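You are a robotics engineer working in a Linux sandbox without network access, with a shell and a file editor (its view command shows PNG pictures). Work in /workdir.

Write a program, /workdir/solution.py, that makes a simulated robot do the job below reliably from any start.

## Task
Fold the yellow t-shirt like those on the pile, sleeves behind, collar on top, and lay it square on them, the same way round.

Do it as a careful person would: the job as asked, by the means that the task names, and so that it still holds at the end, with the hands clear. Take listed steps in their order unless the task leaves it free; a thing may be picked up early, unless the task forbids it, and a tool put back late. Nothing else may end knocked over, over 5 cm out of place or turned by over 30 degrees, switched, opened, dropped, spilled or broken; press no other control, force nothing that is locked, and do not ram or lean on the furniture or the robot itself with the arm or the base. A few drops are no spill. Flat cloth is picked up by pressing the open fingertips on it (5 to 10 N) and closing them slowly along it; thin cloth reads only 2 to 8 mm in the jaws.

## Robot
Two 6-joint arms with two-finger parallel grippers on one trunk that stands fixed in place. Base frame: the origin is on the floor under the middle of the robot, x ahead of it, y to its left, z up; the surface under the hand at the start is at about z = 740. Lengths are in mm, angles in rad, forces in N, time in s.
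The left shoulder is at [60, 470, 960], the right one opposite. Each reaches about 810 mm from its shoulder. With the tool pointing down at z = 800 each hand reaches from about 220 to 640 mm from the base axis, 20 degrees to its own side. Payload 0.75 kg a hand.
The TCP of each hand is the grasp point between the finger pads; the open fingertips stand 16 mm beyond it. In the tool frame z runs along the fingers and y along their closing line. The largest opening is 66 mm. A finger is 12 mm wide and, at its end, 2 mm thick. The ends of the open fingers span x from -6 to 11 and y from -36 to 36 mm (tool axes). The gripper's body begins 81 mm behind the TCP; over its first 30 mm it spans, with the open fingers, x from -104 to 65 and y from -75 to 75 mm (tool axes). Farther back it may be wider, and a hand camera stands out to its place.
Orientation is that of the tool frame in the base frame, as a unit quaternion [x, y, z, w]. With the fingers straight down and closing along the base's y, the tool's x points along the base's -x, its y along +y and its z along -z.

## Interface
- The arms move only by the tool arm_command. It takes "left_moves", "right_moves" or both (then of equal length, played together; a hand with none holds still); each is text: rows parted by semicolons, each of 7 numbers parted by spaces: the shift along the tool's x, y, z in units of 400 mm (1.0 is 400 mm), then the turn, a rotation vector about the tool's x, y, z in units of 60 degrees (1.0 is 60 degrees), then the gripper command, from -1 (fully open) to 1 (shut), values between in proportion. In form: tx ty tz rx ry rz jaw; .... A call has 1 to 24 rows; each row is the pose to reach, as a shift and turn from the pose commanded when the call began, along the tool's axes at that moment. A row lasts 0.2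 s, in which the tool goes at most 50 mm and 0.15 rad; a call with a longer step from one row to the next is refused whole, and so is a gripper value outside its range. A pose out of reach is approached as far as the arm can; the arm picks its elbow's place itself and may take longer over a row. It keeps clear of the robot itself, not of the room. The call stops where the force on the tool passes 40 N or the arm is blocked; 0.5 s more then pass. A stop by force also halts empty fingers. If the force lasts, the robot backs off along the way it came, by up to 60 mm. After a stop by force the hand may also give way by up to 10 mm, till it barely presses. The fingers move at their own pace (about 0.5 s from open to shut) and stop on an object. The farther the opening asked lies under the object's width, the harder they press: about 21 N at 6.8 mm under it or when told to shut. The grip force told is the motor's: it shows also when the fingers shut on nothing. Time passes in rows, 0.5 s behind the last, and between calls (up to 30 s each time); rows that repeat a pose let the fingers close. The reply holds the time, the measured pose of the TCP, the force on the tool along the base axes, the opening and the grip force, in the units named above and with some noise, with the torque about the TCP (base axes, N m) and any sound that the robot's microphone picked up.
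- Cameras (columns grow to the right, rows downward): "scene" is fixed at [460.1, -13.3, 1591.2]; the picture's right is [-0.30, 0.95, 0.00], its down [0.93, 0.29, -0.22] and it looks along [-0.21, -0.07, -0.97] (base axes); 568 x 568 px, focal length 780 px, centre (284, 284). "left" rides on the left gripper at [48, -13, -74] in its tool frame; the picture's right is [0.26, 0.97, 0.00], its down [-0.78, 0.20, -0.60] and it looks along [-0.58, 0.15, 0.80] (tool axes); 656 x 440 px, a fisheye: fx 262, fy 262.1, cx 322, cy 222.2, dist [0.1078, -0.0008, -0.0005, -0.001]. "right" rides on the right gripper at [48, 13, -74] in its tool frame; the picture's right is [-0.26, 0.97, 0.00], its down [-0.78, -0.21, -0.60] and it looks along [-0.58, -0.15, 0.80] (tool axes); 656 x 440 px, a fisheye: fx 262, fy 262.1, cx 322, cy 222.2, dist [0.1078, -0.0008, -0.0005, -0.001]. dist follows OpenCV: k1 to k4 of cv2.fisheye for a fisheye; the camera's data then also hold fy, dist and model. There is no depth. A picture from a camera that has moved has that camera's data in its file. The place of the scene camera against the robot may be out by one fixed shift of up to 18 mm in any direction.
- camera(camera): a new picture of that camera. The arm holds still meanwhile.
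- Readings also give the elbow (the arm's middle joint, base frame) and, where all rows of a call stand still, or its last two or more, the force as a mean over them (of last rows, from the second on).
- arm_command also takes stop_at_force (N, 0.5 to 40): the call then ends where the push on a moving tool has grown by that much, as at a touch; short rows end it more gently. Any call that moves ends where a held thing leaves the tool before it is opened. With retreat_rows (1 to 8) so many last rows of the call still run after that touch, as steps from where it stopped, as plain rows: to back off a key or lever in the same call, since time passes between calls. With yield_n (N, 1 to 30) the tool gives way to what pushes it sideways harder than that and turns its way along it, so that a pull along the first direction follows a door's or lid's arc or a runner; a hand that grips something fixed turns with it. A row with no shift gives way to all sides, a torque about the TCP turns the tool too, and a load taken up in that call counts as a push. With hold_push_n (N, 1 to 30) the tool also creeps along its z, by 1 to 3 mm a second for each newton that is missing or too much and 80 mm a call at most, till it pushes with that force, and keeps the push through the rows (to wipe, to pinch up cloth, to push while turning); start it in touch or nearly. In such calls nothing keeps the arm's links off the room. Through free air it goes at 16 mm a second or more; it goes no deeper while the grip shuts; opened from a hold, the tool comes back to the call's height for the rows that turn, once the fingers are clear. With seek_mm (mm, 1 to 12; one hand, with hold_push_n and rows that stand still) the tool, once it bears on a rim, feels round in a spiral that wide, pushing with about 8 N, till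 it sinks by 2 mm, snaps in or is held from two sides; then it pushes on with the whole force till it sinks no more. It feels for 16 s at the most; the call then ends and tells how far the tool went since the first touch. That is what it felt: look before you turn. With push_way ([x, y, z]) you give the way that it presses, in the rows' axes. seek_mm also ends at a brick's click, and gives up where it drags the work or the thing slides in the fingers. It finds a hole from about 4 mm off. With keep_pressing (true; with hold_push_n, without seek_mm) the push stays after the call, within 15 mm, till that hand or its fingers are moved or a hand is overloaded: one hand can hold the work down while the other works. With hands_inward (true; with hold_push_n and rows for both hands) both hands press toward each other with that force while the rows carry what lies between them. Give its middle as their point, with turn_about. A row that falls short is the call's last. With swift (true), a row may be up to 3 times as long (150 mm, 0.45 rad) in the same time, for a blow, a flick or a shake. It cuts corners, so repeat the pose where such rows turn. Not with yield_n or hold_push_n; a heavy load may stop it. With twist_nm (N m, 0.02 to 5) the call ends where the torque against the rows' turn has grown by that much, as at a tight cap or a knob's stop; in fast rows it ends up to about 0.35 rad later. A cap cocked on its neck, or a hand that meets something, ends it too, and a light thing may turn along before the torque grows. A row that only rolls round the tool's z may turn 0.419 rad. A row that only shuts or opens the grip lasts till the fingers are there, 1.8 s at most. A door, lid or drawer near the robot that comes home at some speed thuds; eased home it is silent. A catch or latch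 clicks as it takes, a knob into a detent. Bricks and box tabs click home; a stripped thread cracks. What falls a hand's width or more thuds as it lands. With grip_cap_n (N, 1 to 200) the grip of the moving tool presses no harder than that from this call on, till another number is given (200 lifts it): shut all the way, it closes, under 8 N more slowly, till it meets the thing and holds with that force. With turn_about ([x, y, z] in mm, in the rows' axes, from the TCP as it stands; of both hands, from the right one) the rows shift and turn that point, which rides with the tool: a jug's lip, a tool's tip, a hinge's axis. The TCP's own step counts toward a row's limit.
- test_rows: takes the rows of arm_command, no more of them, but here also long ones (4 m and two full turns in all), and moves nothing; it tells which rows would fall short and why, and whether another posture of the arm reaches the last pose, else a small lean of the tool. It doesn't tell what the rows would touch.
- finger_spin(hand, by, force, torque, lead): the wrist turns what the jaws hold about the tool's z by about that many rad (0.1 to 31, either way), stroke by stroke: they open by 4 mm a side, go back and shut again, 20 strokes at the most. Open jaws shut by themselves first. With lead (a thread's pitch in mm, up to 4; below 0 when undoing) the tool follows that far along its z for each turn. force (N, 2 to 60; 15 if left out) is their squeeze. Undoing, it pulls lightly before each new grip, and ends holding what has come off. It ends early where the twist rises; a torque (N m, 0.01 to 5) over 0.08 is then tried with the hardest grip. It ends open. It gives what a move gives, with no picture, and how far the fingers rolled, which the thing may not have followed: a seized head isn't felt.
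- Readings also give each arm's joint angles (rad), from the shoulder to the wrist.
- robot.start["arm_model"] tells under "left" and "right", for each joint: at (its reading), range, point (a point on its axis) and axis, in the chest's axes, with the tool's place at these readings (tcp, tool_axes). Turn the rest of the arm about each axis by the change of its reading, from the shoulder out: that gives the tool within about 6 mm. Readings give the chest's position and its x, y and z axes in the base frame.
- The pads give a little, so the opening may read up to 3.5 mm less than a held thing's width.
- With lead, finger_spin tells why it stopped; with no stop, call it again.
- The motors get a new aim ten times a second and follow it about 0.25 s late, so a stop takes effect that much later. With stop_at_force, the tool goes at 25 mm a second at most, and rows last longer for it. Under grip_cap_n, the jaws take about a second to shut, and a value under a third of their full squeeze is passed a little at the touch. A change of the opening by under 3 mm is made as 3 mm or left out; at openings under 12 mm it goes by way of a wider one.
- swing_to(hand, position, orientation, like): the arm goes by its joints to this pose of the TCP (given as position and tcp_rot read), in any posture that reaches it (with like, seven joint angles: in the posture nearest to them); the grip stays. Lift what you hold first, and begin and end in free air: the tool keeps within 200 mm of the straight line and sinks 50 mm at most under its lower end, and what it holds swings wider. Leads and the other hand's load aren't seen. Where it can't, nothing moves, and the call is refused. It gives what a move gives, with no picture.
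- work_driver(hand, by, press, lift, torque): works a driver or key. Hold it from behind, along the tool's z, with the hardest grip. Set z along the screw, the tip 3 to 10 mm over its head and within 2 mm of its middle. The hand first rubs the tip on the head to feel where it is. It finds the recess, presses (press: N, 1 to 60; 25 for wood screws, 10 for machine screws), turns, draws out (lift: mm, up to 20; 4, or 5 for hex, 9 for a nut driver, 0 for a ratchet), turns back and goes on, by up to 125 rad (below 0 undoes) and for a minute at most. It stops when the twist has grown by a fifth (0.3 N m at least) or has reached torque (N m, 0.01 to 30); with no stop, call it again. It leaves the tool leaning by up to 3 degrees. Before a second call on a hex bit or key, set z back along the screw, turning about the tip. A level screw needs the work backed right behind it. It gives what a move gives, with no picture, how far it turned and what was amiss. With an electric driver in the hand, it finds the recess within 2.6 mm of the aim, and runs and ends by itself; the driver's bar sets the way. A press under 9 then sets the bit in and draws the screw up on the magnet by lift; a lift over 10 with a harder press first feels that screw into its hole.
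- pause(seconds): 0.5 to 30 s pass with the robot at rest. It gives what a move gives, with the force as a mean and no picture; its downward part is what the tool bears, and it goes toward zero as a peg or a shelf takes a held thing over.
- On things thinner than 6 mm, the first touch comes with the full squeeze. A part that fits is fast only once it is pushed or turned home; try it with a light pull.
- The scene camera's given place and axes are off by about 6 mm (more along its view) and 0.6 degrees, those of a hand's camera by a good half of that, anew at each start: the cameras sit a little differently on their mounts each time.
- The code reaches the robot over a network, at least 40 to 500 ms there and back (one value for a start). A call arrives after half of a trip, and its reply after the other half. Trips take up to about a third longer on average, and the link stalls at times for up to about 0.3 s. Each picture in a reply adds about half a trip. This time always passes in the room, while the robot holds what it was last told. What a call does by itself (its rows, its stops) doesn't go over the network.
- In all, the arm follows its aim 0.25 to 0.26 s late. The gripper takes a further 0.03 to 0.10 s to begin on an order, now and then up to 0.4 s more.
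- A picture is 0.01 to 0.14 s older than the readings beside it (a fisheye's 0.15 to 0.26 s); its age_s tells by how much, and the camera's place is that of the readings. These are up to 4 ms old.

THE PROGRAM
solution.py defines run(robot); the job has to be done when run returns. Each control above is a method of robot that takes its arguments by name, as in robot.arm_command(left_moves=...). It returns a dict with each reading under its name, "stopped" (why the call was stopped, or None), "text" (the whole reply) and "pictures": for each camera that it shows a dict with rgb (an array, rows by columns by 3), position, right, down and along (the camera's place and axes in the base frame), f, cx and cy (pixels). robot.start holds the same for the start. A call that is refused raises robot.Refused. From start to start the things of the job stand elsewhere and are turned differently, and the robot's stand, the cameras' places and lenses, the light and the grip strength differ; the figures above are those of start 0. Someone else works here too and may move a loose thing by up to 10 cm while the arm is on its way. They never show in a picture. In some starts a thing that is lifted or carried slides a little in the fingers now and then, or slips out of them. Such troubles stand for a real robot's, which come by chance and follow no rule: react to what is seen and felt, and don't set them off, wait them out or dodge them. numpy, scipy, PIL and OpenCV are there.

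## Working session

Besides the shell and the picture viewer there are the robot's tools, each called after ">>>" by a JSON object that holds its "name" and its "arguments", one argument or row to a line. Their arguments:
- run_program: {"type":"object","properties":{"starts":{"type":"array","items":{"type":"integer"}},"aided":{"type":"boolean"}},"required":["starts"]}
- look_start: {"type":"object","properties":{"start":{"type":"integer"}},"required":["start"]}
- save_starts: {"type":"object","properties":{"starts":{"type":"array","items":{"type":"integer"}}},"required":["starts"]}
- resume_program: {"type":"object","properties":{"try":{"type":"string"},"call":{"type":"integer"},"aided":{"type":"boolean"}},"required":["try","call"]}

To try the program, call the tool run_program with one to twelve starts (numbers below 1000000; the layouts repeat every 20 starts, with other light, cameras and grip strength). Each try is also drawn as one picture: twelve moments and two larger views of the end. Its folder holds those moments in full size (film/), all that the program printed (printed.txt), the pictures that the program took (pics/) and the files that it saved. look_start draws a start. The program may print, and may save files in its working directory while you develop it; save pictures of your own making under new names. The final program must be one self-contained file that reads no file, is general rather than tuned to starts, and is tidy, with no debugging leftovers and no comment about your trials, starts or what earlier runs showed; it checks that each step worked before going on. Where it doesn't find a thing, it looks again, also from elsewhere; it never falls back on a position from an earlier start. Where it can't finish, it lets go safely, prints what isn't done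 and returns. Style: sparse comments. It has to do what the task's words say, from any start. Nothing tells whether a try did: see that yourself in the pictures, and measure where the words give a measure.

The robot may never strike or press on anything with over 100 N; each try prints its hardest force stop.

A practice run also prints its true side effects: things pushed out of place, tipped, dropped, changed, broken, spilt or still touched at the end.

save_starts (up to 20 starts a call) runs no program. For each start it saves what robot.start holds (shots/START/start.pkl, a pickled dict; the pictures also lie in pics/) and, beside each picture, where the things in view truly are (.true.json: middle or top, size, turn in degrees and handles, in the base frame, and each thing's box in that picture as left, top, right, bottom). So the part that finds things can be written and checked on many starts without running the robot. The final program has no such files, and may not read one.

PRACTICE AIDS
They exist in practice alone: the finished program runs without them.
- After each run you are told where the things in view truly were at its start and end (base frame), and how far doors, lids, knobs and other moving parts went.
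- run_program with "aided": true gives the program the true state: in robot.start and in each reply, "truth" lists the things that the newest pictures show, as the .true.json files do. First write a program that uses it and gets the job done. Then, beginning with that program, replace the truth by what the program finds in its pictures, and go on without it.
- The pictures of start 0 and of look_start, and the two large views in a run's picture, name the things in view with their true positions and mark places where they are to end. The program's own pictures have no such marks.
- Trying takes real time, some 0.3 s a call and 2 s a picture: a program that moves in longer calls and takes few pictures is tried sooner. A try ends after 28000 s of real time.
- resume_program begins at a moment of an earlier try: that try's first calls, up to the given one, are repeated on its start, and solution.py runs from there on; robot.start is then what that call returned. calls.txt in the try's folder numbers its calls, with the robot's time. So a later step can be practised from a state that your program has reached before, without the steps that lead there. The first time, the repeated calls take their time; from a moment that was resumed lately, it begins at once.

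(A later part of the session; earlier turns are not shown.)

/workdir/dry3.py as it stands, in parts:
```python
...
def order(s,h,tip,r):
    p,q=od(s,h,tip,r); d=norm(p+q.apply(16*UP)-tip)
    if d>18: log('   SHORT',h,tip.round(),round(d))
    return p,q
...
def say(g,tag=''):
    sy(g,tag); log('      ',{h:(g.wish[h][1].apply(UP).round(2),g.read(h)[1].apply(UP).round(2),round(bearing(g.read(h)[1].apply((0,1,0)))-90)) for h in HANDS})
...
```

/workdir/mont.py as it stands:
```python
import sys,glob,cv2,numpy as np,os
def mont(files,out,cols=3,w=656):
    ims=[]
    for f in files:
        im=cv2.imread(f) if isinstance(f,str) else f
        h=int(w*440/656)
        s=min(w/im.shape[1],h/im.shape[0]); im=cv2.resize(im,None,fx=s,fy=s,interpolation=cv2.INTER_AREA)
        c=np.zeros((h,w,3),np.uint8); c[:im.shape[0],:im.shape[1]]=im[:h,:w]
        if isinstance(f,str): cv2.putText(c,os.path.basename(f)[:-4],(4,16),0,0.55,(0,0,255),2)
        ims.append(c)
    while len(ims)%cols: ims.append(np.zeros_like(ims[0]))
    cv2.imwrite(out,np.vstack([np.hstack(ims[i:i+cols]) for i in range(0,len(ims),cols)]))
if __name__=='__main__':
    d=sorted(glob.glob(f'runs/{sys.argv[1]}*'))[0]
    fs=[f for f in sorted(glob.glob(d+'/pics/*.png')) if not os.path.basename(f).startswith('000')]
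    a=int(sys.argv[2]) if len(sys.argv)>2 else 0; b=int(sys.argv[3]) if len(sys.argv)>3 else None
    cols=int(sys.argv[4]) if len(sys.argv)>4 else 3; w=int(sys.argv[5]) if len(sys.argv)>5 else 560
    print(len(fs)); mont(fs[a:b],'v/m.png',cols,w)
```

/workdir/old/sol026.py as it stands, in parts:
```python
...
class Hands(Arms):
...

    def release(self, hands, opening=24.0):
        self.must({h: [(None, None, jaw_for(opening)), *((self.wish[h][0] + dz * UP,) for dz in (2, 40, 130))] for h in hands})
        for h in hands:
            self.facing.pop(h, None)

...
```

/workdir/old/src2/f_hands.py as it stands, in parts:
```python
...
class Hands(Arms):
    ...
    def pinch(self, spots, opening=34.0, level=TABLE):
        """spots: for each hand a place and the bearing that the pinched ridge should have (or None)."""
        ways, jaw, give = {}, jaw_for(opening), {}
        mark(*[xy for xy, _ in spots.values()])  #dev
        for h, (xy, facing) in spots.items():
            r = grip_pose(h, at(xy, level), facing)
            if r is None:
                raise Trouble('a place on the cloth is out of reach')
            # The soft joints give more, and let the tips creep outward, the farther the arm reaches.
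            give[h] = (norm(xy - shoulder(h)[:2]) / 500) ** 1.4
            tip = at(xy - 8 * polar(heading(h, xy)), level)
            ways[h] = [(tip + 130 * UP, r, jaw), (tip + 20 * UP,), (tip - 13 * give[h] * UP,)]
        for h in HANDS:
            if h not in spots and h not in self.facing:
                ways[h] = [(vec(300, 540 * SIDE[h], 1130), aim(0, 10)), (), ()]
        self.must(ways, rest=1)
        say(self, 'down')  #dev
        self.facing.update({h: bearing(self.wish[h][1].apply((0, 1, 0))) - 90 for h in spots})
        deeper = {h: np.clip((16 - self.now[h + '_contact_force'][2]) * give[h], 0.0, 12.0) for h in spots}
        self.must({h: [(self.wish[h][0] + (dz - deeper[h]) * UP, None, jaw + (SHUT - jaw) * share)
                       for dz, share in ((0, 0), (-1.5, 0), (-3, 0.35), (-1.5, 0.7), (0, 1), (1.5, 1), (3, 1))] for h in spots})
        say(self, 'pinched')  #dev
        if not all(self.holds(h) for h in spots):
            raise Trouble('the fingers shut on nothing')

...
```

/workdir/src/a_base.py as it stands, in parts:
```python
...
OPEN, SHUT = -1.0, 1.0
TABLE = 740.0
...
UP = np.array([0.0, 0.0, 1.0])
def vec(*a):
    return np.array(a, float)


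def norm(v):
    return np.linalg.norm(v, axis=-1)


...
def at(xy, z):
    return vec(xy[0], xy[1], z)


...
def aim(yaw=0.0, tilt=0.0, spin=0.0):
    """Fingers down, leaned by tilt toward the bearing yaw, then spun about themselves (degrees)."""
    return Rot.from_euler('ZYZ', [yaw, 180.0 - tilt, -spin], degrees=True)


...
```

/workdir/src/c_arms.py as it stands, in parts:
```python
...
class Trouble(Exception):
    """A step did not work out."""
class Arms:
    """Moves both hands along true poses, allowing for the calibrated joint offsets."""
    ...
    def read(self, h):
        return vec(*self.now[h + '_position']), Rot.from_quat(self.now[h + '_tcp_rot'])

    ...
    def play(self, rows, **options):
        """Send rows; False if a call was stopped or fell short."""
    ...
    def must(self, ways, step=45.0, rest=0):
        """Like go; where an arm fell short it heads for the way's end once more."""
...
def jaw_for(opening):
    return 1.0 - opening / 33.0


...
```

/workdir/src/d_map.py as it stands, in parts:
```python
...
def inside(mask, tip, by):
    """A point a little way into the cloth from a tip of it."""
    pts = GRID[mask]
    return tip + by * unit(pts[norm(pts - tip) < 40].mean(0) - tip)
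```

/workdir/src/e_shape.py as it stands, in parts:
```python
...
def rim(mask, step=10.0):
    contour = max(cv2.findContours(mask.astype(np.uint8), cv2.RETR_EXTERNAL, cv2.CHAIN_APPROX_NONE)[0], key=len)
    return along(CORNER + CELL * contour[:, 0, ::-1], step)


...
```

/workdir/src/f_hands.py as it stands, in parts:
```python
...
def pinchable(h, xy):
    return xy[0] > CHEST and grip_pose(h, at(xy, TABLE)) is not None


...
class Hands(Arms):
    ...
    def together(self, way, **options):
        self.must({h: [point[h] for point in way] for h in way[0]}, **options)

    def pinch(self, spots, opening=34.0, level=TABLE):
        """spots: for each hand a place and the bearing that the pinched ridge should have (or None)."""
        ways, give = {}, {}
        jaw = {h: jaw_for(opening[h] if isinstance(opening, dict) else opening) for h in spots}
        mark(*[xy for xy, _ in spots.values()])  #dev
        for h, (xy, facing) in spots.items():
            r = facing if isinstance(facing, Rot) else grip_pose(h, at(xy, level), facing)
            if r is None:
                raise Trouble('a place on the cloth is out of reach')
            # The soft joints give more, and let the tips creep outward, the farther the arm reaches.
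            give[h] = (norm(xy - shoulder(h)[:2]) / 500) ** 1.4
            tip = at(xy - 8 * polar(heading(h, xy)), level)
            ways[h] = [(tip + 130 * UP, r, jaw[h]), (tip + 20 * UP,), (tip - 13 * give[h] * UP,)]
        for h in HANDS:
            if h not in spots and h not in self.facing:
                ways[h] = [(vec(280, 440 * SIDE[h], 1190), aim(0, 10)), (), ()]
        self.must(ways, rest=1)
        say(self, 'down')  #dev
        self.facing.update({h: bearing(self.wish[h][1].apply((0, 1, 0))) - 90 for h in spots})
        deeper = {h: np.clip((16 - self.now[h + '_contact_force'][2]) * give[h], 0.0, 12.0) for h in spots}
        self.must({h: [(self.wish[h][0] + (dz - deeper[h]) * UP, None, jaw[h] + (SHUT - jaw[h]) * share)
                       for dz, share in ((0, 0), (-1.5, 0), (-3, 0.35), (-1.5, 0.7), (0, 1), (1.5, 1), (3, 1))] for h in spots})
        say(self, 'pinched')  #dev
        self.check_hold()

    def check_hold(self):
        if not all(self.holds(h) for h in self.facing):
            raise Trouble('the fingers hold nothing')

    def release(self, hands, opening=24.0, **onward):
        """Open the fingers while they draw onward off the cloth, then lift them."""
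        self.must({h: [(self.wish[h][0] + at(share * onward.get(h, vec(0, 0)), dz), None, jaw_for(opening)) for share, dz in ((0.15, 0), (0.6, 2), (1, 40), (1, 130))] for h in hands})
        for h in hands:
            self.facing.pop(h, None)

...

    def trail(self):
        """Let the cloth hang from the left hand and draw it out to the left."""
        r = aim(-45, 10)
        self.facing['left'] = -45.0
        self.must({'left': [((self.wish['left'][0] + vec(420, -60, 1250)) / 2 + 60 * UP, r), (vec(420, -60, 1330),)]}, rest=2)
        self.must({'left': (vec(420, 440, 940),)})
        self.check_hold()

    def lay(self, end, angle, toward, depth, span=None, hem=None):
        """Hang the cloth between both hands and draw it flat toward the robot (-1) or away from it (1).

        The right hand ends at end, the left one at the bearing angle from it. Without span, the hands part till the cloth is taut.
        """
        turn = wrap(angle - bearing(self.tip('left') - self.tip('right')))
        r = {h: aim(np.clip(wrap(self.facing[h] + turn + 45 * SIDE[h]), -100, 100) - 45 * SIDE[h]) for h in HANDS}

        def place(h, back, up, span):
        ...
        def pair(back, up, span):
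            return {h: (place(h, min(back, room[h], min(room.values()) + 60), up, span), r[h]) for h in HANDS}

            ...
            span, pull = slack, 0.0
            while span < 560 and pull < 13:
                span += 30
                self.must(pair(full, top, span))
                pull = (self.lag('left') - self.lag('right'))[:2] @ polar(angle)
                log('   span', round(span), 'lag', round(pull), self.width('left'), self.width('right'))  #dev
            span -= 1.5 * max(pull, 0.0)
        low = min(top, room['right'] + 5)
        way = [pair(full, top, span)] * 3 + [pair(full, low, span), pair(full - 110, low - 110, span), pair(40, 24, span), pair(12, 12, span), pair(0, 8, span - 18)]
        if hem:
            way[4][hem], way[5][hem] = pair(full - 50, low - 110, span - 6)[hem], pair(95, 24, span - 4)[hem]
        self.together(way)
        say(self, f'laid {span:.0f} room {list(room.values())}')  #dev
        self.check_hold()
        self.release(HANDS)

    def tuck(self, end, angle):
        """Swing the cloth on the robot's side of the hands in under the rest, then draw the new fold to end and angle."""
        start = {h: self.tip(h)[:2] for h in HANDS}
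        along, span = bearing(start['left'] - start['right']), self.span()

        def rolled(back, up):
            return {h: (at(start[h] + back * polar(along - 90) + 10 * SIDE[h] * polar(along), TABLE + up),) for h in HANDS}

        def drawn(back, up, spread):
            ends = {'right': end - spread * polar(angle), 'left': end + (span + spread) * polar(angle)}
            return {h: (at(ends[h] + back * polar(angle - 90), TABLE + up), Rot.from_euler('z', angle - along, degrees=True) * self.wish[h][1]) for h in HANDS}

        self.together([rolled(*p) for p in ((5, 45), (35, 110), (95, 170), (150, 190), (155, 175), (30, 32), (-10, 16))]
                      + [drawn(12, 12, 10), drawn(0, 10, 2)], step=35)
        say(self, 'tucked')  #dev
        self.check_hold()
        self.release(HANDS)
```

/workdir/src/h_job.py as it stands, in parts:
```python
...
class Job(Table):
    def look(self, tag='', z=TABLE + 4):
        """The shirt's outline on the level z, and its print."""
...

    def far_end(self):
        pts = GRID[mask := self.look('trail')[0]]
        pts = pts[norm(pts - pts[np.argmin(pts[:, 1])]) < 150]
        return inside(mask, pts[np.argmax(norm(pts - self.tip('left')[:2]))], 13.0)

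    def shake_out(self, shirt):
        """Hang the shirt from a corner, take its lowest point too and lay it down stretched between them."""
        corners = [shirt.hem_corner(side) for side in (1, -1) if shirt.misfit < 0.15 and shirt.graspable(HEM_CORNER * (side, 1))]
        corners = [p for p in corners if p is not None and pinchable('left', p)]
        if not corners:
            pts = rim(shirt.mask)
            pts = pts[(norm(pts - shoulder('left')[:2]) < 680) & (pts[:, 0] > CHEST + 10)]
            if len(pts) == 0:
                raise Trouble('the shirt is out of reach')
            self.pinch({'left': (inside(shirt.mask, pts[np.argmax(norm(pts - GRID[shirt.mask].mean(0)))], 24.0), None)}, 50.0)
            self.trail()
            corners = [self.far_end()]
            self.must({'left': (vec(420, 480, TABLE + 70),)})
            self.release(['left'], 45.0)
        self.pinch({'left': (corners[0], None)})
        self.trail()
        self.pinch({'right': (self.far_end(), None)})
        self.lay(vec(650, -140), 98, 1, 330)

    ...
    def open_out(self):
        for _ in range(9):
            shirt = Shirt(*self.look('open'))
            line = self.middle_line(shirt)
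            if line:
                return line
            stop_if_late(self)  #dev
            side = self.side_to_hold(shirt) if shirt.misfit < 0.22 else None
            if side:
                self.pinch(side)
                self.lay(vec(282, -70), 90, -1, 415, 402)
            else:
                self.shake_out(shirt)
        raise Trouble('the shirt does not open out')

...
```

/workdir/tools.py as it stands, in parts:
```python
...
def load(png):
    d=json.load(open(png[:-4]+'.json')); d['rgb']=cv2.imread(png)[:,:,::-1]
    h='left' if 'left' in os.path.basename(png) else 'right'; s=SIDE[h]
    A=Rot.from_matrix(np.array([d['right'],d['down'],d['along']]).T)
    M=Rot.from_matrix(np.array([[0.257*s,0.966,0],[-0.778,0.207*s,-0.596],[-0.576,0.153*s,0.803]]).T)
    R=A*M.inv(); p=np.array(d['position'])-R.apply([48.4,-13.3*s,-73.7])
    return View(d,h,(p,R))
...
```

View /workdir/v/m.png

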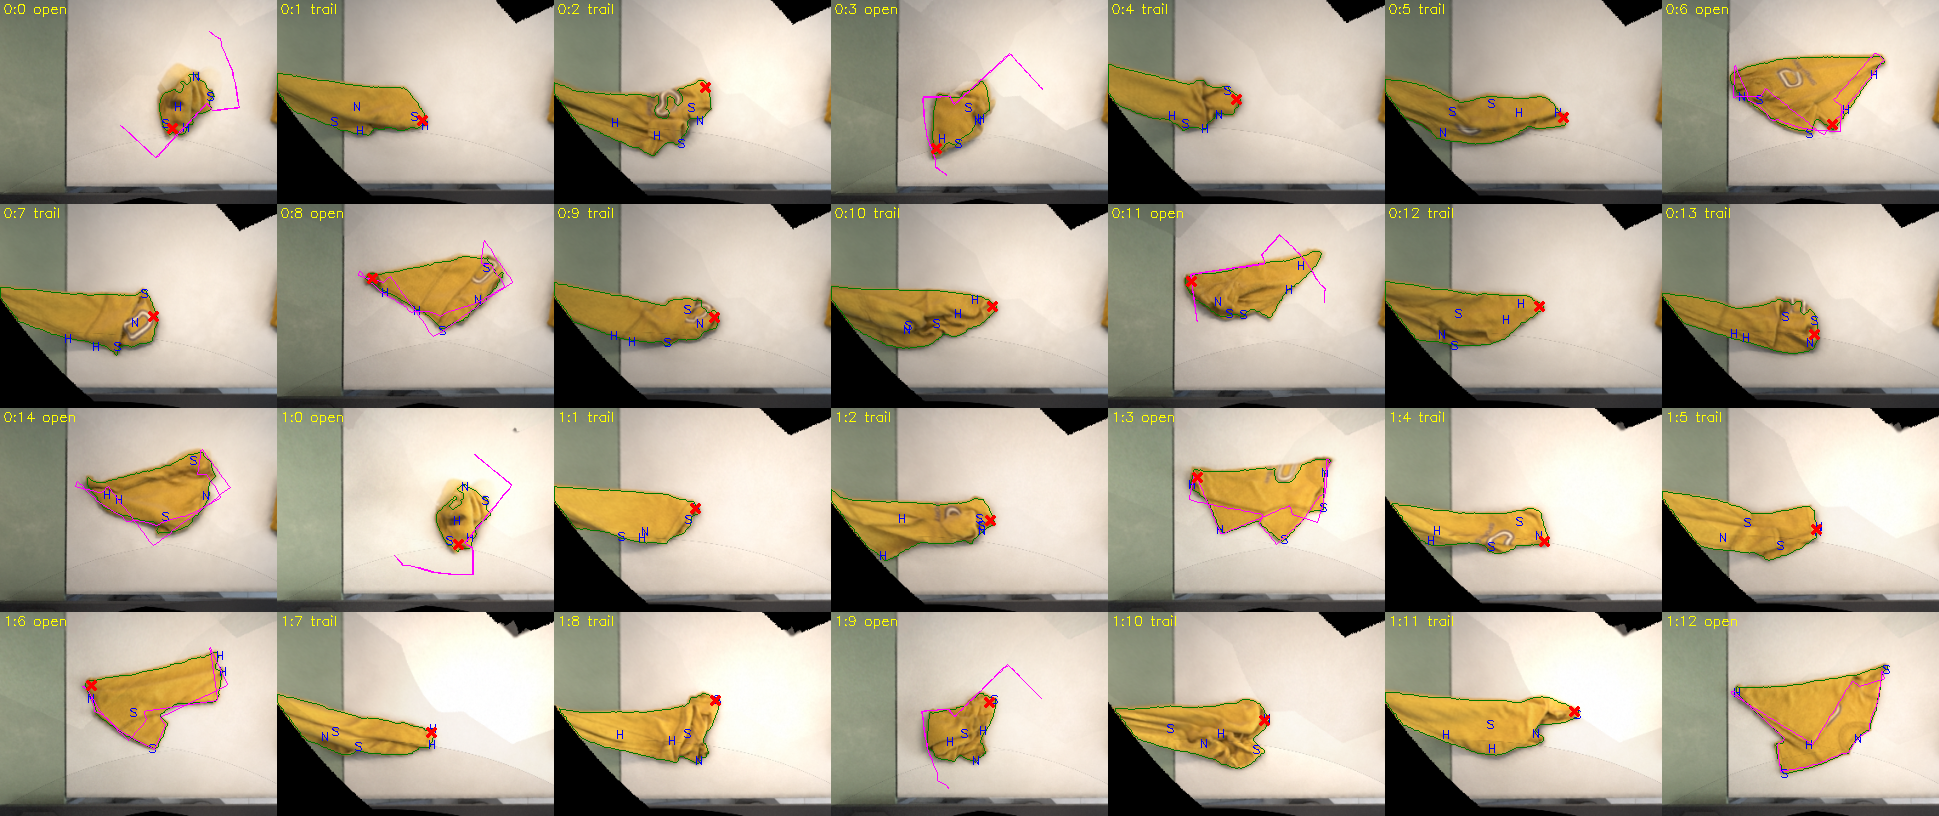

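```bash
cd /workdir && grep -B4 -A4 "ODD" runs/026_start5/log.txt | cut -c1-200 | head -30; for s in 0 1 3 4 5 7 8 10 12 13 17 18; do echo -n "$s: "; grep -E "look.*trail" runs/026_start$s/log.txt | sed -E 's/.*look ([0-9]+) trail.*\| l .* w([0-9.]+) \| r.*/\1:\2/' | tr '\n' ' '; echo; done; grep -h "ODD" runs/026_*/log.txt | cut -c1-120 | sort | uniq -c | sort -rn | head; cat runs/026_start0/log.txt | sed -n 1,16p | cut -c1-190
```

```text
     own [[371, 260, 758], [454, 123, 792], [423, 144, 754], [445, 82, 741]] neck [401, 61, 742] open 0.25 top 827.0
   lie [ 90.   1.  88. 551. 186.] misfit 0.987 up False collar 88
[101.7 500s] down | l [347 290 739] d[ 4 -5  7] F[ 1  0 10] w49.9 | r [ 281 -443 1189] d[ 1 -4 -1] F[5 2 6] w0.0
     own [[371, 261, 756], [454, 123, 792], [423, 144, 754], [445, 82, 741]] neck [401, 61, 742] open 0.25 top 827.0
   ODD stopped in row 4 (left hand): the force on the tool passed its limit at 40 N (the readings are from after the stop); the commanded pose is now the measured one {'stops so far': '1, the hardest 
TROUBLE stopped in row 4 (left hand): the force on the tool passed its limit at 40 N (the readings are from after the stop); the commanded pose is now the measured one
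   ODD None {'stops so far': '1, the hardest at 40 N'}
   ODD None {'stops so far': '1, the hardest at 40 N'}
   ODD None {'stops so far': '1, the hardest at 40 N'}
[109.6 544s] look 4 open area 43 | l [ 270  299 1233] d[ 0 -2 -2] F[ 4 -4  7] w0.0 | r [ 274 -130 1231] d[ 4  1 -4] F[-2 -4 -9] w0.0
     own [[359, 266, 752], [453, 123, 792], [423, 144, 754], [445, 82, 741]] neck [401, 61, 742] open 0.25 top 826.0
   lie [ 90.   1.  86. 551. 188.] misfit 0.990 up False collar 86
   ODD None {'stops so far': '1, the hardest at 40 N'}
[114.5 553s] down | l [353 307 740] d[ 4 -1  8] F[ 0  1 10] w49.9 | r [ 283 -442 1188] d[ 3 -3 -2] F[5 1 6] w0.0
     own [[362, 268, 746], [452, 123, 792], [423, 144, 754], [445, 82, 741]] neck [401, 61, 742] open 0.25 top 826.0
   ODD None {'stops so far': '1, the hardest at 40 N'}
[116.5 574s] pinched | l [355 302 740] d[ 6 -5  8] F[-2  0 11] w7.0 | r [ 283 -442 1188] d[ 3 -3 -2] F[5 2 4] w0.0
     own [[371, 279, 744], [451, 123, 790], [422, 146, 754], [444, 83, 741]] neck [400, 62, 742] open 0.25 top 823.0
   ODD None {'stops so far': '1, the hardest at 40 N'}
   ODD None {'stops so far': '1, the hardest at 40 N'}
   ODD None {'stops so far': '1, the hardest at 40 N'}
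   ODD None {'stops so far': '1, the hardest at 40 N'}
   ODD None {'stops so far': '1, the hardest at 40 N'}
[132.1 711s] look 5 trail area 80 | l [420 440 941] d[0 0 1] F[ 1 -1  3] w6.4 | r [ 274 -129 1228] d[ 4  2 -7] F[ 1  1 -2] w0.0
     own [[420, 419, 940], [379, 338, 749], [506, 110, 746], [383, 329, 741]] neck [464, 220, 741] open 0.23 top 976.0
   ODD None {'stops so far': '1, the hardest at 40 N'}
   ODD None {'stops so far': '1, the hardest at 40 N'}
   ODD None {'stops so far': '1, the hardest at 40 N'}
[139.7 748s] down | l [519 126 740] d[ 6 -3 16] F[ 0  0 16] w33.6 | r [ 284 -442 1189] d[ 4 -3 -1] F[4 1 6] w0.0
     own [[422, 487, 764], [378, 339, 750], [509, 108, 741], [383, 329, 741]] neck [464, 221, 741] open 0.31 top 799.0
0: 1:7.1 2:3.1 4:7.1 5:2.2 7:2.2 9:5.0 10:2.5 12:4.7 13:5.3 
1: 1:4.0 2:2.2 4:4.2 5:4.4 7:4.3 8:1.8 10:3.8 11:1.6 
3: 2:5.9 3:3.1 5:4.2 6:4.0 8:2.9 9:2.9 
4: 1:7.2 2:2.1 4:2.7 
5: 1:6.7 2:4.1 5:6.4 6:3.2 8:2.0 
7: 1:6.8 2:2.8 
8: 1:7.2 2:2.8 4:3.2 
10: 1:6.2 2:2.1 
12: 2:4.3 3:2.2 
13: 2:6.2 3:2.7 
17: 1:7.0 2:3.1 4:7.0 5:2.7 
18: 1:6.8 2:2.6 
     99    ODD None {'stops so far': '1, the hardest at 40 N'}
      1    ODD stopped in row 4 (left hand): the force on the tool passed its limit at 40 N (the readings are from after the sto
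edges [ 201.  894.  414. -500.] [0.03 0.13] 54
pile [ 479. -420.] -14
[33.3 66s] look 0 open area 25 | l [ 272  299 1234] d[ 3 -1  0] F[ 6 -6 10] w0.0 | r [ 270 -127 1227] d[ 1  3 -7] F[2 6 5] w0.0
     own [[399, -7, 742], [472, 20, 741], [508, -98, 741], [410, 63, 743]] neck [578, -42, 742] open 0.17 top 868.0
   lie [270.  -1. 137. 575.  65.] misfit 2.429 up False collar -43
[39.6 76s] down | l [397  39 745] d[ 8 -6 20] F[-3  6 13] w50.2 | r [ 285 -442 1187] d[ 5 -2 -3] F[5 2 6] w0.0
     own [[399, -7, 742], [472, 20, 741], [508, -98, 741], [411, 61, 740]] neck [578, -42, 742] open 0.17 top 865.0
[42.2 102s] pinched | l [401  39 745] d[12 -6 20] F[ 0  4 13] w7.8 | r [ 285 -442 1187] d[ 5 -2 -3] F[5 1 3] w0.0
     own [[399, -7, 742], [472, 18, 742], [508, -98, 741], [402, 52, 740]] neck [579, -40, 742] open 0.16 top 864.0
[55.9 220s] look 1 trail area 76 | l [423 441 944] d[3 2 4] F[0 0 3] w7.1 | r [ 270 -128 1233] d[ 0  2 -1] F[ 0 -4 -6] w0.0
     own [[387, 355, 741], [403, 127, 742], [435, 161, 741], [419, 444, 931]] neck [470, 367, 744] open 0.24 top 964.0
[62.6 258s] down | l [421 132 744] d[ 5 -5 17] F[-2  4 16] w34.4 | r [ 285 -443 1188] d[ 5 -3 -2] F[4 1 4] w0.0
     own [[386, 355, 742], [407, 127, 741], [436, 161, 740], [408, 492, 758]] neck [471, 368, 741] open 0.3 top 816.0
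[64.6 275s] pinched | l [425 133 744] d[ 9 -4 14] F[ 5 -2 14] w6.5 | r [ 285 -443 1188] d[ 5 -3 -2] F[4 2 4] w0.0
     own [[384, 349, 742], [418, 135, 741], [430, 151, 740], [408, 489, 756]] neck [476, 362, 742] open 0.29 top 815.0
[78.6 379s] look 2 trail area 79 | l [421 435 941] d[ 1 -4  1] F[2 0 3] w3.1 | r [ 270 -125 1228] d[ 0  6 -7] F[ 0  0 -2] w0.0
```

```bash
cd /workdir && grep -h -B1 -A3 "ODD" runs/043_start17/log.txt runs/045_start17/log.txt runs/044_*/log.txt | cut -c1-220 | head -40; grep -h " down " runs/026_*/log.txt | sed -E 's/.*down//' | head -40 | cut -c1-150
```

```text
   plan [[1.0, 30.96, 0.15, 222.79]] 21
   ODD stopped in row 15 (right hand): the force on the tool passed its limit at 40 N (the readings are from after the stop); the commanded pose is now the measured one {'stopped in row 15 (right hand)': 'the force on th
--
   plan [[1.0, -7.41, 0.14, 257.95], [2.0, 51.66, -0.09, 102.05]] 39
   ODD stopped in row 6 (right hand): the force on the tool passed its limit at 40 N (the reading {'stopped in row 6 (right hand)': 'the force on the tool passed its limit at 40 N (the readings are from after the stop); 
[244.6 134s] stop | l [ 270  297 1232] d[ 0 -3 -2] F[1 0 0] w0.0 | r [ 383 -581  744] d[18 75 -4] F[-2  4  1] w65.9
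     own [[585, 210, 743], [437, -2, 742], [347, 34, 743], [578, 303, 741]] neck [506, 91, 746] open 0.49 top 772.0
      joints [0.925, -0.297, 0.0, 1.264, -0.298, 1.936, 0.791] [-0.562, 0.461, 0.0, 2.138, 0.574, 0.691, -2.159] [-0.01, -0.02, 0.0] [-0.18, -0.09, -0.08]
--
   plan [[1.0, 55.0, -0.16, 21.73]] 15
   ODD stopped in row 11 (right hand): the arm was blocked (arm near the robot's body); the comma {'stopped in row 11 (right hand)': "the arm was blocked (arm near the robot's body); the commanded pose is now the measure
[99.4 124s] stop | l [ 270  298 1233] d[ 0 -2 -2] F[1 0 3] w0.0 | r [ 229 -244  845] d[ -35  -11 -389] F[-1  0 -5] w65.9
     own [[365, 218, 742], [440, 239, 741], [465, 119, 741], [382, 287, 743]] neck [540, 168, 742] open 0.17 top 868.0
      joints [0.939, -0.29, 0.0, 1.262, -0.335, 1.937, 0.806] [0.942, -0.021, 0.0, 2.323, -0.058, 0.84, 0.264] [-0.06, 0.02, -0.06] [0.09, -0.09, 0.02]
--
   plan [[0.0, 17.68, 0.18, 108.56], [2.0, 7.47, -0.2, 84.8]] 35
   ODD stopped in row 23 (right hand): the arm was blocked (arm near the robot's body); the comma {'stopped in row 23 (right hand)': "the arm was blocked (arm near the robot's body); the commanded pose is now the measure
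[74.4 95s] stop | l [ 270  297 1233] d[ 0 -3 -2] F[0 1 1] w0.0 | r [ 229 -115  828] d[ -36  148 -405] F[ 0 -3 -4] w66.0
     own [[450, 98, 742], [528, 103, 741], [527, -20, 741], [482, 162, 743]] neck [610, 12, 742] open 0.17 top 868.0
      joints [0.904, -0.293, 0.0, 1.271, -0.281, 1.941, 0.724] [1.145, 0.333, 0.0, 1.876, -0.014, 0.922, -1.307] [0.05, -0.02, 0.03] [0.19, -0.13, 0.08]
 | l [397  39 745] d[ 8 -6 20] F[-3  6 13] w50.2 | r [ 285 -442 1187] d[ 5 -2 -3] F[5 2 6] w0.0
 | l [421 132 744] d[ 5 -5 17] F[-2  4 16] w34.4 | r [ 285 -443 1188] d[ 5 -3 -2] F[4 1 4] w0.0
 | l [324 271 743] d[ 6 -8 10] F[ 0  0 14] w50.2 | r [ 282 -443 1189] d[ 2 -3 -1] F[5 1 6] w0.0
 | l [496 190 745] d[ 7 -6 19] F[-6  4 21] w34.1 | r [ 279 -443 1186] d[-1 -3 -3] F[4 2 6] w0.0
 | l [420 438 937] d[ 0 -1 -2] F[4 0 0] w2.2 | r [432  18 745] d[ 3  5 22] F[-2 -2 15] w33.8
 | l [409  44 743] d[ 4 -6 18] F[-3  4 18] w33.8 | r [ 280 -441 1188] d[ 0 -1 -2] F[4 2 6] w0.0
 | l [421 438 943] d[ 1 -1  3] F[0 0 3] w2.2 | r [449 112 752] d[ 4 12 33] F[ -8 -10  17] w34.1
 | l [586 305 743] d[ 8 -7 19] F[ 2  1 17] w49.9 | r [ 283 -443 1190] d[ 4 -3  0] F[5 2 5] w0.0
 | l [446  81 745] d[ 3 -6 21] F[-2  2 16] w33.8 | r [ 283 -443 1187] d[ 3 -4 -3] F[5 1 6] w0.0
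 | l [416 437 936] d[-4 -2 -4] F[ 4 -1  0] w2.5 | r [488  78 749] d[ 7  9 29] F[ -8 -10  16] w34.1
 | l [570 347 743] d[ 5 -7 17] F[-6  1 15] w50.2 | r [ 284 -441 1189] d[ 4 -2 -1] F[4 1 7] w0.0
 | l [482 100 742] d[ 3 -5 18] F[-5  5 13] w33.5 | r [ 284 -442 1189] d[ 4 -2 -1] F[5 2 6] w0.0
 | l [418 436 937] d[-2 -3 -3] F[ 2 -1  1] w5.3 | r [388 111 751] d[ 4  9 30] F[ -7 -12  17] w34.1
 | l [368   6 744] d[ 6 -7 19] F[ 0  0 14] w50.1 | r [ 280 -439 1188] d[ 0  1 -2] F[4 2 6] w0.0
 | l [489 150 743] d[ 4 -2 18] F[-9  8 14] w34.3 | r [ 282 -439 1189] d[ 2  1 -1] F[5 2 6] w0.0
 | l [418 438 938] d[-2 -2 -2] F[1 0 2] w2.2 | r [454  89 747] d[ 7  9 27] F[ -7 -10  16] w34.1
 | l [599 328 741] d[ 4 -5 16] F[-11   4  14] w49.8 | r [ 280 -442 1189] d[ 1 -3  0] F[5 2 5] w0.0
 | l [377  81 742] d[ 4 -7 16] F[-2  3 14] w34.2 | r [ 280 -443 1189] d[ 0 -3  0] F[5 1 5] w0.0
 | l [419 437 939] d[-1 -3 -1] F[ 2 -1  1] w4.4 | r [422 107 749] d[ 9 10 29] F[-6 -8 16] w34.1
 | l [583 319 741] d[ 4 -6 16] F[-3  1 13] w49.9 | r [ 282 -443 1189] d[ 2 -3  0] F[5 2 4] w0.0
 | l [422 103 741] d[ 5 -4 15] F[-3  2 13] w33.8 | r [ 284 -442 1187] d[ 4 -2 -2] F[4 1 4] w0.0
 | l [526  88 742] d[ 4 -3 19] F[-2  2 11] w49.8 | r [ 282 -439 1191] d[2 0 1] F[5 0 4] w0.0
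 | l [465  95 742] d[ 5 -4 17] F[-1  1 13] w33.8 | r [ 281 -441 1190] d[ 1 -1  0] F[4 2 5] w0.0
 | l [420 437 941] d[ 0 -3  1] F[ 0 -1  2] w1.6 | r [498 -26 745] d[ 9  3 23] F[-4 -4 14] w34.1
 | l [339  35 744] d[ 5 -5 18] F[-3  4 16] w50.2 | r [ 281 -442 1189] d[ 1 -2  0] F[5 1 5] w0.0
 | l [392 122 743] d[ 6 -4 15] F[-2  3 17] w34.3 | r [ 280 -442 1187] d[ 0 -2 -2] F[3 2 2] w0.0
 | l [420 437 942] d[ 0 -3  2] F[0 0 0] w2.1 | r [531  60 751] d[ 8  8 31] F[-6 -7 16] w34.1
 | l [576 349 741] d[ 5 -5 16] F[-5  2 14] w33.8 | r [412  60 745] d[ 5  7 23] F[-4 -5 14] w34.1
 | l [532 320 742] d[ 5 -5 14] F[-3  1 16] w34.3 | r [530 -91 744] d[ 5  5 22] F[-9 -7 15] w34.3
 | l [382 300 742] d[ 4 -4 10] F[ 1 -1 12] w34.3 | r [ 437 -115  742] d[ 4  6 16] F[-3 -2 14] w34.1
 | l [480 159 743] d[ 3 -5 17] F[-4  1 16] w53.8 | r [345 134 748] d[ 8  7 27] F[ -4 -10  16] w54.3
 | l [473  37 745] d[ 6 -6 21] F[ 0 -1 16] w49.9 | r [ 281 -444 1187] d[ 1 -5 -3] F[6 2 6] w0.0
 | l [333 257 743] d[ 7 -4 11] F[-2  0 18] w33.8 | r [ 281 -443 1190] d[ 1 -3  0] F[6 2 7] w0.0
 | l [419 438 939] d[-1 -2 -1] F[1 0 1] w2.2 | r [443 117 747] d[ 4  9 28] F[ -7 -11  15] w34.1
 | l [523 392 741] d[ 5 -3 13] F[-3  1 14] w33.5 | r [301  81 743] d[ 4  6 19] F[-2 -3 10] w34.1
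 | l [542 301 741] d[ 5 -4 15] F[-4  1 18] w34.4 | r [537 -95 744] d[ 6  6 21] F[-12  -9  13] w34.1
 | l [376 293 742] d[ 4 -6 10] F[ 0  1 19] w34.4 | r [ 434 -122  742] d[ 4  6 16] F[-1 -1 14] w34.1
 | l [484 157 743] d[ 5 -5 17] F[ 0  0 16] w53.9 | r [348 139 748] d[ 7  7 28] F[ -4 -13  15] w53.9
 | l [366 270 745] d[ 7 -4 13] F[-3  2 21] w50.2 | r [ 279 -443 1189] d[-1 -3 -1] F[4 3 5] w0.0
 | l [453 142 745] d[ 8 -2 19] F[-3  3 20] w34.3 | r [ 280 -443 1187] d[ 0 -3 -2] F[4 2 6] w0.0
```

```bash
cd /workdir && python - <<'E'
import re
p='src/f_hands.py'; s=open(p).read()
a=s.index("    def trail(self):"); b=s.index("    def lay(self")
s=s[:a]+'''    def shake(self):
        """Lift the cloth high with the left hand and shake it, so that what is tucked in falls out."""
        r, ends = aim(-45, 10), (vec(400, 0, 1340), vec(400, 110, 1400))
        self.facing['left'] = -45.0
        self.must({'left': [((self.wish['left'][0] + ends[0]) / 2 + 60 * UP, r), (ends[0],)]})
        say(self, 'hangs')  #dev
        low, high = ({'left': (*self.order('left', end, r), SHUT)} for end in ends)
        self.play([high, high, low, low] * 3, swift=True)
        self.check_hold()

    def trail(self):
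        """Let the cloth hang from the left hand and draw it out to the left."""
        self.shake()
        self.must({'left': (vec(385, -70, 1320), aim(-45, 10))}, rest=3)
        say(self, 'shaken')  #dev
        self.must({'left': [(vec(385, -40, 1240),), (vec(385, 220, 1010),), (vec(385, 480, 930),)]})
        self.check_hold()

'''+s[b:]
a=s.index("\n    def tuck(self"); s=s[:a]
s=s.replace("span=None, hem=None","span=None")
s=s.replace('''        way = [pair(full, top, span)] * 3 + [pair(full, low, span), pair(full - 110, low - 110, span), pair(40, 24, span), pair(12, 12, span), pair(0, 8, span - 18)]
        if hem:
            way[4][hem], way[5][hem] = pair(full - 50, low - 110, span - 6)[hem], pair(95, 24, span - 4)[hem]
        self.together(way)
''','''        self.together([pair(full, top, span)] * 3 + [pair(full, low, span), pair(full - 110, low - 110, span),
                                                     pair(40, 24, span), pair(12, 12, span), pair(0, 8, span - 18)])
''')
s=s.replace('''    def release(self, hands, opening=24.0, **onward):
        """Open the fingers while they draw onward off the cloth, then lift them."""
        self.must({h: [(self.wish[h][0] + at(share * onward.get(h, vec(0, 0)), dz), None, jaw_for(opening)) for share, dz in ((0.15, 0), (0.6, 2), (1, 40), (1, 130))] for h in hands})
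''','''    def release(self, hands, opening=24.0):
        self.must({h: [(self.wish[h][0] + dz * UP, None, jaw_for(opening)) for dz in (0, 2, 40, 130)] for h in hands})
''')
s=s.replace('''        ways, give = {}, {}
        jaw = {h: jaw_for(opening[h] if isinstance(opening, dict) else opening) for h in spots}
''','''        ways, give, jaw = {}, {}, jaw_for(opening)
''').replace("r, jaw[h]), (tip","r, jaw), (tip").replace("jaw[h] + (SHUT - jaw[h]) * share","jaw + (SHUT - jaw) * share")
open(p,'w').write(s)

p='src/h_job.py'; s=open(p).read()
a=s.index("    def far_end(self):"); b=s.index("    def shake_out")
s=s[:a]+'''    def far_end(self, h):
        """The end of the trailing shirt, or as near to it as this hand gets."""
        mask = self.look('trail')[0]
        pts = rim(mask, 4.0)
        pts = pts[norm(pts - pts[np.argmin(pts[:, 1])]) < 150]
        for tip in pts[np.argsort(-norm(pts - self.tip('left')[:2]))]:
            if pinchable(h, inside(mask, tip, 13.0)):
                return inside(mask, tip, 13.0)
        raise Trouble('the end of the shirt is out of reach')

'''+s[b:]
s=s.replace("corners = [self.far_end()]","corners = [self.far_end('left')]").replace("(self.far_end(), None)","(self.far_end('right'), None)")
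s=s.replace("vec(420, 480, TABLE + 70)","vec(385, 500, TABLE + 70)").replace("for _ in range(9):","for _ in range(14):")
open(p,'w').write(s)
E
tail -c 300 src/f_hands.py; cat tools.py | head -30; cat dry3.py; cat exp/r38.py; ls exp | tr '\n' ' '
```

```text
pair(full, low, span), pair(full - 110, low - 110, span),
                                                     pair(40, 24, span), pair(12, 12, span), pair(0, 8, span - 18)])
        say(self, f'laid {span:.0f} room {list(room.values())}')  #dev
        self.check_hold()
        self.release(HANDS)
import json,glob,cv2,numpy as np,pickle,os,sys
np.set_printoptions(linewidth=200,suppress=True,legacy='1.25')
def log(*a): pass
for _f in sorted(glob.glob('/workdir/src/[a-y]_*.py')): exec(compile(open(_f).read(),_f,'exec'))
from mont import mont
def ortho(v,z=741,x=(100,900),y=(-800,700),s=2.0,grid=True):
    X,Y=np.meshgrid(np.arange(x[1],x[0],-s),np.arange(y[1],y[0],-s),indexing='ij')
    px=v.pixel(np.stack([X,Y,np.full_like(X,z)],-1)).astype(np.float32)
    im=cv2.remap(v.rgb,px[...,0],px[...,1],cv2.INTER_LINEAR)[:,:,::-1].copy()
    if grid:
        for a in range(int(np.ceil(x[0]/100))*100,int(x[1]),100):
            for b in range(int(np.ceil(y[0]/100))*100,int(y[1]),100):
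                cv2.circle(im,(int((y[1]-b)/s),int((x[1]-a)/s)),2 if b==0 or a==400 else 1,(0,0,255),-1)
    return im
def load(png):
    d=json.load(open(png[:-4]+'.json')); d['rgb']=cv2.imread(png)[:,:,::-1]
    h='left' if 'left' in os.path.basename(png) else 'right'; s=SIDE[h]
    A=Rot.from_matrix(np.array([d['right'],d['down'],d['along']]).T)
    M=Rot.from_matrix(np.array([[0.257*s,0.966,0],[-0.778,0.207*s,-0.596],[-0.576,0.153*s,0.803]]).T)
    R=A*M.inv(); p=np.array(d['position'])-R.apply([48.4,-13.3*s,-73.7])
    return View(d,h,(p,R))
def views_of(r):
    out=[]
    for d in r['views']:
        v=View.__new__(View); v.__dict__.update(d)
        v.cloth=yellow(v.rgb); v.clear=clear_of_fingers(v)
        red=cv2.GaussianBlur(v.rgb[...,0],(0,0),1.0)
        dark=ndimage.binary_opening((red<0.3*np.percentile(red[v.clear],85))&~v.cloth,iterations=2)
        v.shown=np.uint8(v.clear&~ndimage.binary_dilation(dark,iterations=3)); out.append(v)
    return out
import mock,os,sys,numpy as np
os.makedirs('/tmp/mock',exist_ok=True); os.chdir('/tmp/mock'); os.system('rm -f log.txt rec*')
ns={}; exec(compile(open('/workdir/solution.py').read(),'solution.py','exec'),ns); globals().update({k:v for k,v in ns.items() if k[0]!='_'})
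ns['record']=lambda *a,**k:None; ns['truth_of']=lambda *a:[]
ns['Arms'].view=lambda s,h:None
def rect(c,a,l,w): return (np.abs((GRID-c)@frame(a).T)<(l/2,w/2)).all(-1)
flat=Lie(90,133,-86,283,95); F=Pose(vec(288,160)+120*polar(45),-45)
half=rect(F.place(118,0),-45,236,340)|rect(F.place(110,0),-45,130,500)
seq=[(flat.distance(GRID)<0,norm(GRID-flat.place(PRINT))<40),(half,norm(GRID-F.place(75,0))<40)]
def look(s,tag='',z=0):
    s.survey(); return seq.pop(0) if len(seq)>1 else seq[0]
ns['Job'].look=look
def see(s,e):
    s.survey(); s.pile=e; log('  pile',e.middle.round(),round(e.angle))
ns['Job'].see_pile=see
od=ns['Arms'].order
def order(s,h,tip,r):
    p,q=od(s,h,tip,r); d=norm(p+q.apply(16*UP)-tip)
    if d>18: log('   SHORT',h,tip.round(),round(d))
    return p,q
ns['Arms'].order=order
sy=ns['say']
def say(g,tag=''):
    sy(g,tag); log('      ',{h:(g.wish[h][1].apply(UP).round(2),g.read(h)[1].apply(UP).round(2),round(bearing(g.read(h)[1].apply((0,1,0)))-90)) for h in HANDS})
ns['say']=say
if __name__=='__main__':
    m=mock.Mock(13); ns['run'](m); print(m.t,m.n)


def run(robot):
    g = setup(robot, (397, -521, -20))
    g.halve(g.middle_line(Shirt(*g.look('flat'))))
    g.slide_pile(out_of_reach, g.measure_half()[0])
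    g.fold_sides(g.measure_half()[1])
    g.robot.camera(camera='scene')
    g.see_pile(g.pile)
    g.return_pile()
_err.py c3.py c4.py c5.py c6.py c7.py c8.py c9.py e2.py e3.py e4.py e5.py e6.py p1.py r.py r1.py r2.py r27.py r28.py r3.py r37.py r38.py r39.py r4.py 
```

```bash
cd /workdir && cat mock.py | head -50; cat > /tmp/t.py <<'E'
import sys; sys.path.insert(0,'/workdir')
from tools import *
class R: 
    start=pickle.load(open(glob.glob('/workdir/shots/*/start.pkl')[0],'rb'))
g=Arms(R())
prev=None
for t in [(400,0,1340),(400,110,1400),(385,-70,1320),(385,-40,1240),(385,220,1010),(385,480,930)]:
    p,r=g.order('left',vec(*t),aim(-45,10)); print(t,(p+r.apply(16*UP)).round(),r.apply(UP).round(2), None if prev is None else (round(norm(p-prev[0])),round((prev[1].inv()*r).magnitude(),2))); prev=p,r
E
python /tmp/t.py
```

```text
import pickle,sys,numpy as np,runpy,os,copy,json
from scipy.spatial.transform import Rotation as Rot
class Refused(Exception): pass
class Mock:
    Refused=Refused
    def __init__(s,n=12):
        s.start=pickle.load(open(f'/workdir/shots/{n}/start.pkl','rb'))
        s.start['truth']=json.load(open(f'/workdir/shots/{n}/pics/000_scene.true.json'))['things']
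        s.st=dict(s.start); s.t=0; s.n=0
    def arm_command(s,**k):
        s.st=dict(s.st); s.n+=1
        for h in ('left','right'):
            if h+'_moves' not in k: continue
            rows=np.array([[float(x) for x in r.split()] for r in k[h+'_moves'].split(';')])
            assert len(rows)<=24 and rows.shape[1]==7 and abs(rows[:,6]).max()<=1
            P=np.vstack([np.zeros(3),rows[:,:3]*400]); R=Rot.from_rotvec(np.vstack([np.zeros(3),rows[:,3:6]*np.pi/3]))
            m=3 if k.get('swift') else 1
            assert np.linalg.norm(np.diff(P,axis=0),axis=1).max()<=50*m and (R[:-1].inv()*R[1:]).magnitude().max()<=0.15*m,'step'
            r0=Rot.from_quat(s.st[h+'_tcp_rot'])
            s.st[h+'_position']=list(np.array(s.st[h+'_position'])+r0.apply(P[-1])); s.st[h+'_tcp_rot']=list((r0*R[-1]).as_quat())
            s.st[h+'_grip_width']=max(4.0,33*(1-rows[-1,6]))
        s.t+=len(rows)*0.2+0.6; s.st['clock']=s.t; s.st['stopped']='x' if k.get('stop_at_force') else None
        return s.st
    def camera(s,camera): return {"pictures":s.start["pictures"],"truth":s.start["truth"]}
    def pause(s,seconds): s.t+=seconds; return s.st
if __name__=='__main__':
    os.makedirs('/tmp/mock',exist_ok=True); os.chdir('/tmp/mock')
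    if os.path.exists('log.txt'): os.remove('log.txt')
    m=Mock(int(sys.argv[1]) if len(sys.argv)>1 else 12); runpy.run_path('/workdir/solution.py')['run'](m); print('ok',m.t,m.n)
(400, 0, 1340) [ 400.    0. 1339.] [ 0.57 -0.74 -0.34] None
(400, 110, 1400) [ 400.  110. 1399.] [ 0.65 -0.68 -0.34] (124, 0.13)
(385, -70, 1320) [ 385.  -70. 1318.] [ 0.53 -0.81 -0.25] (196, 0.25)
(385, -40, 1240) [ 385.  -40. 1239.] [ 0.47 -0.67 -0.58] (79, 0.37)
(385, 220, 1010) [ 385.  220. 1010.] [ 0.12 -0.12 -0.98] (335, 0.79)
(385, 480, 930) [385. 480. 930.] [ 0.12 -0.12 -0.98] (272, 0.0)
```

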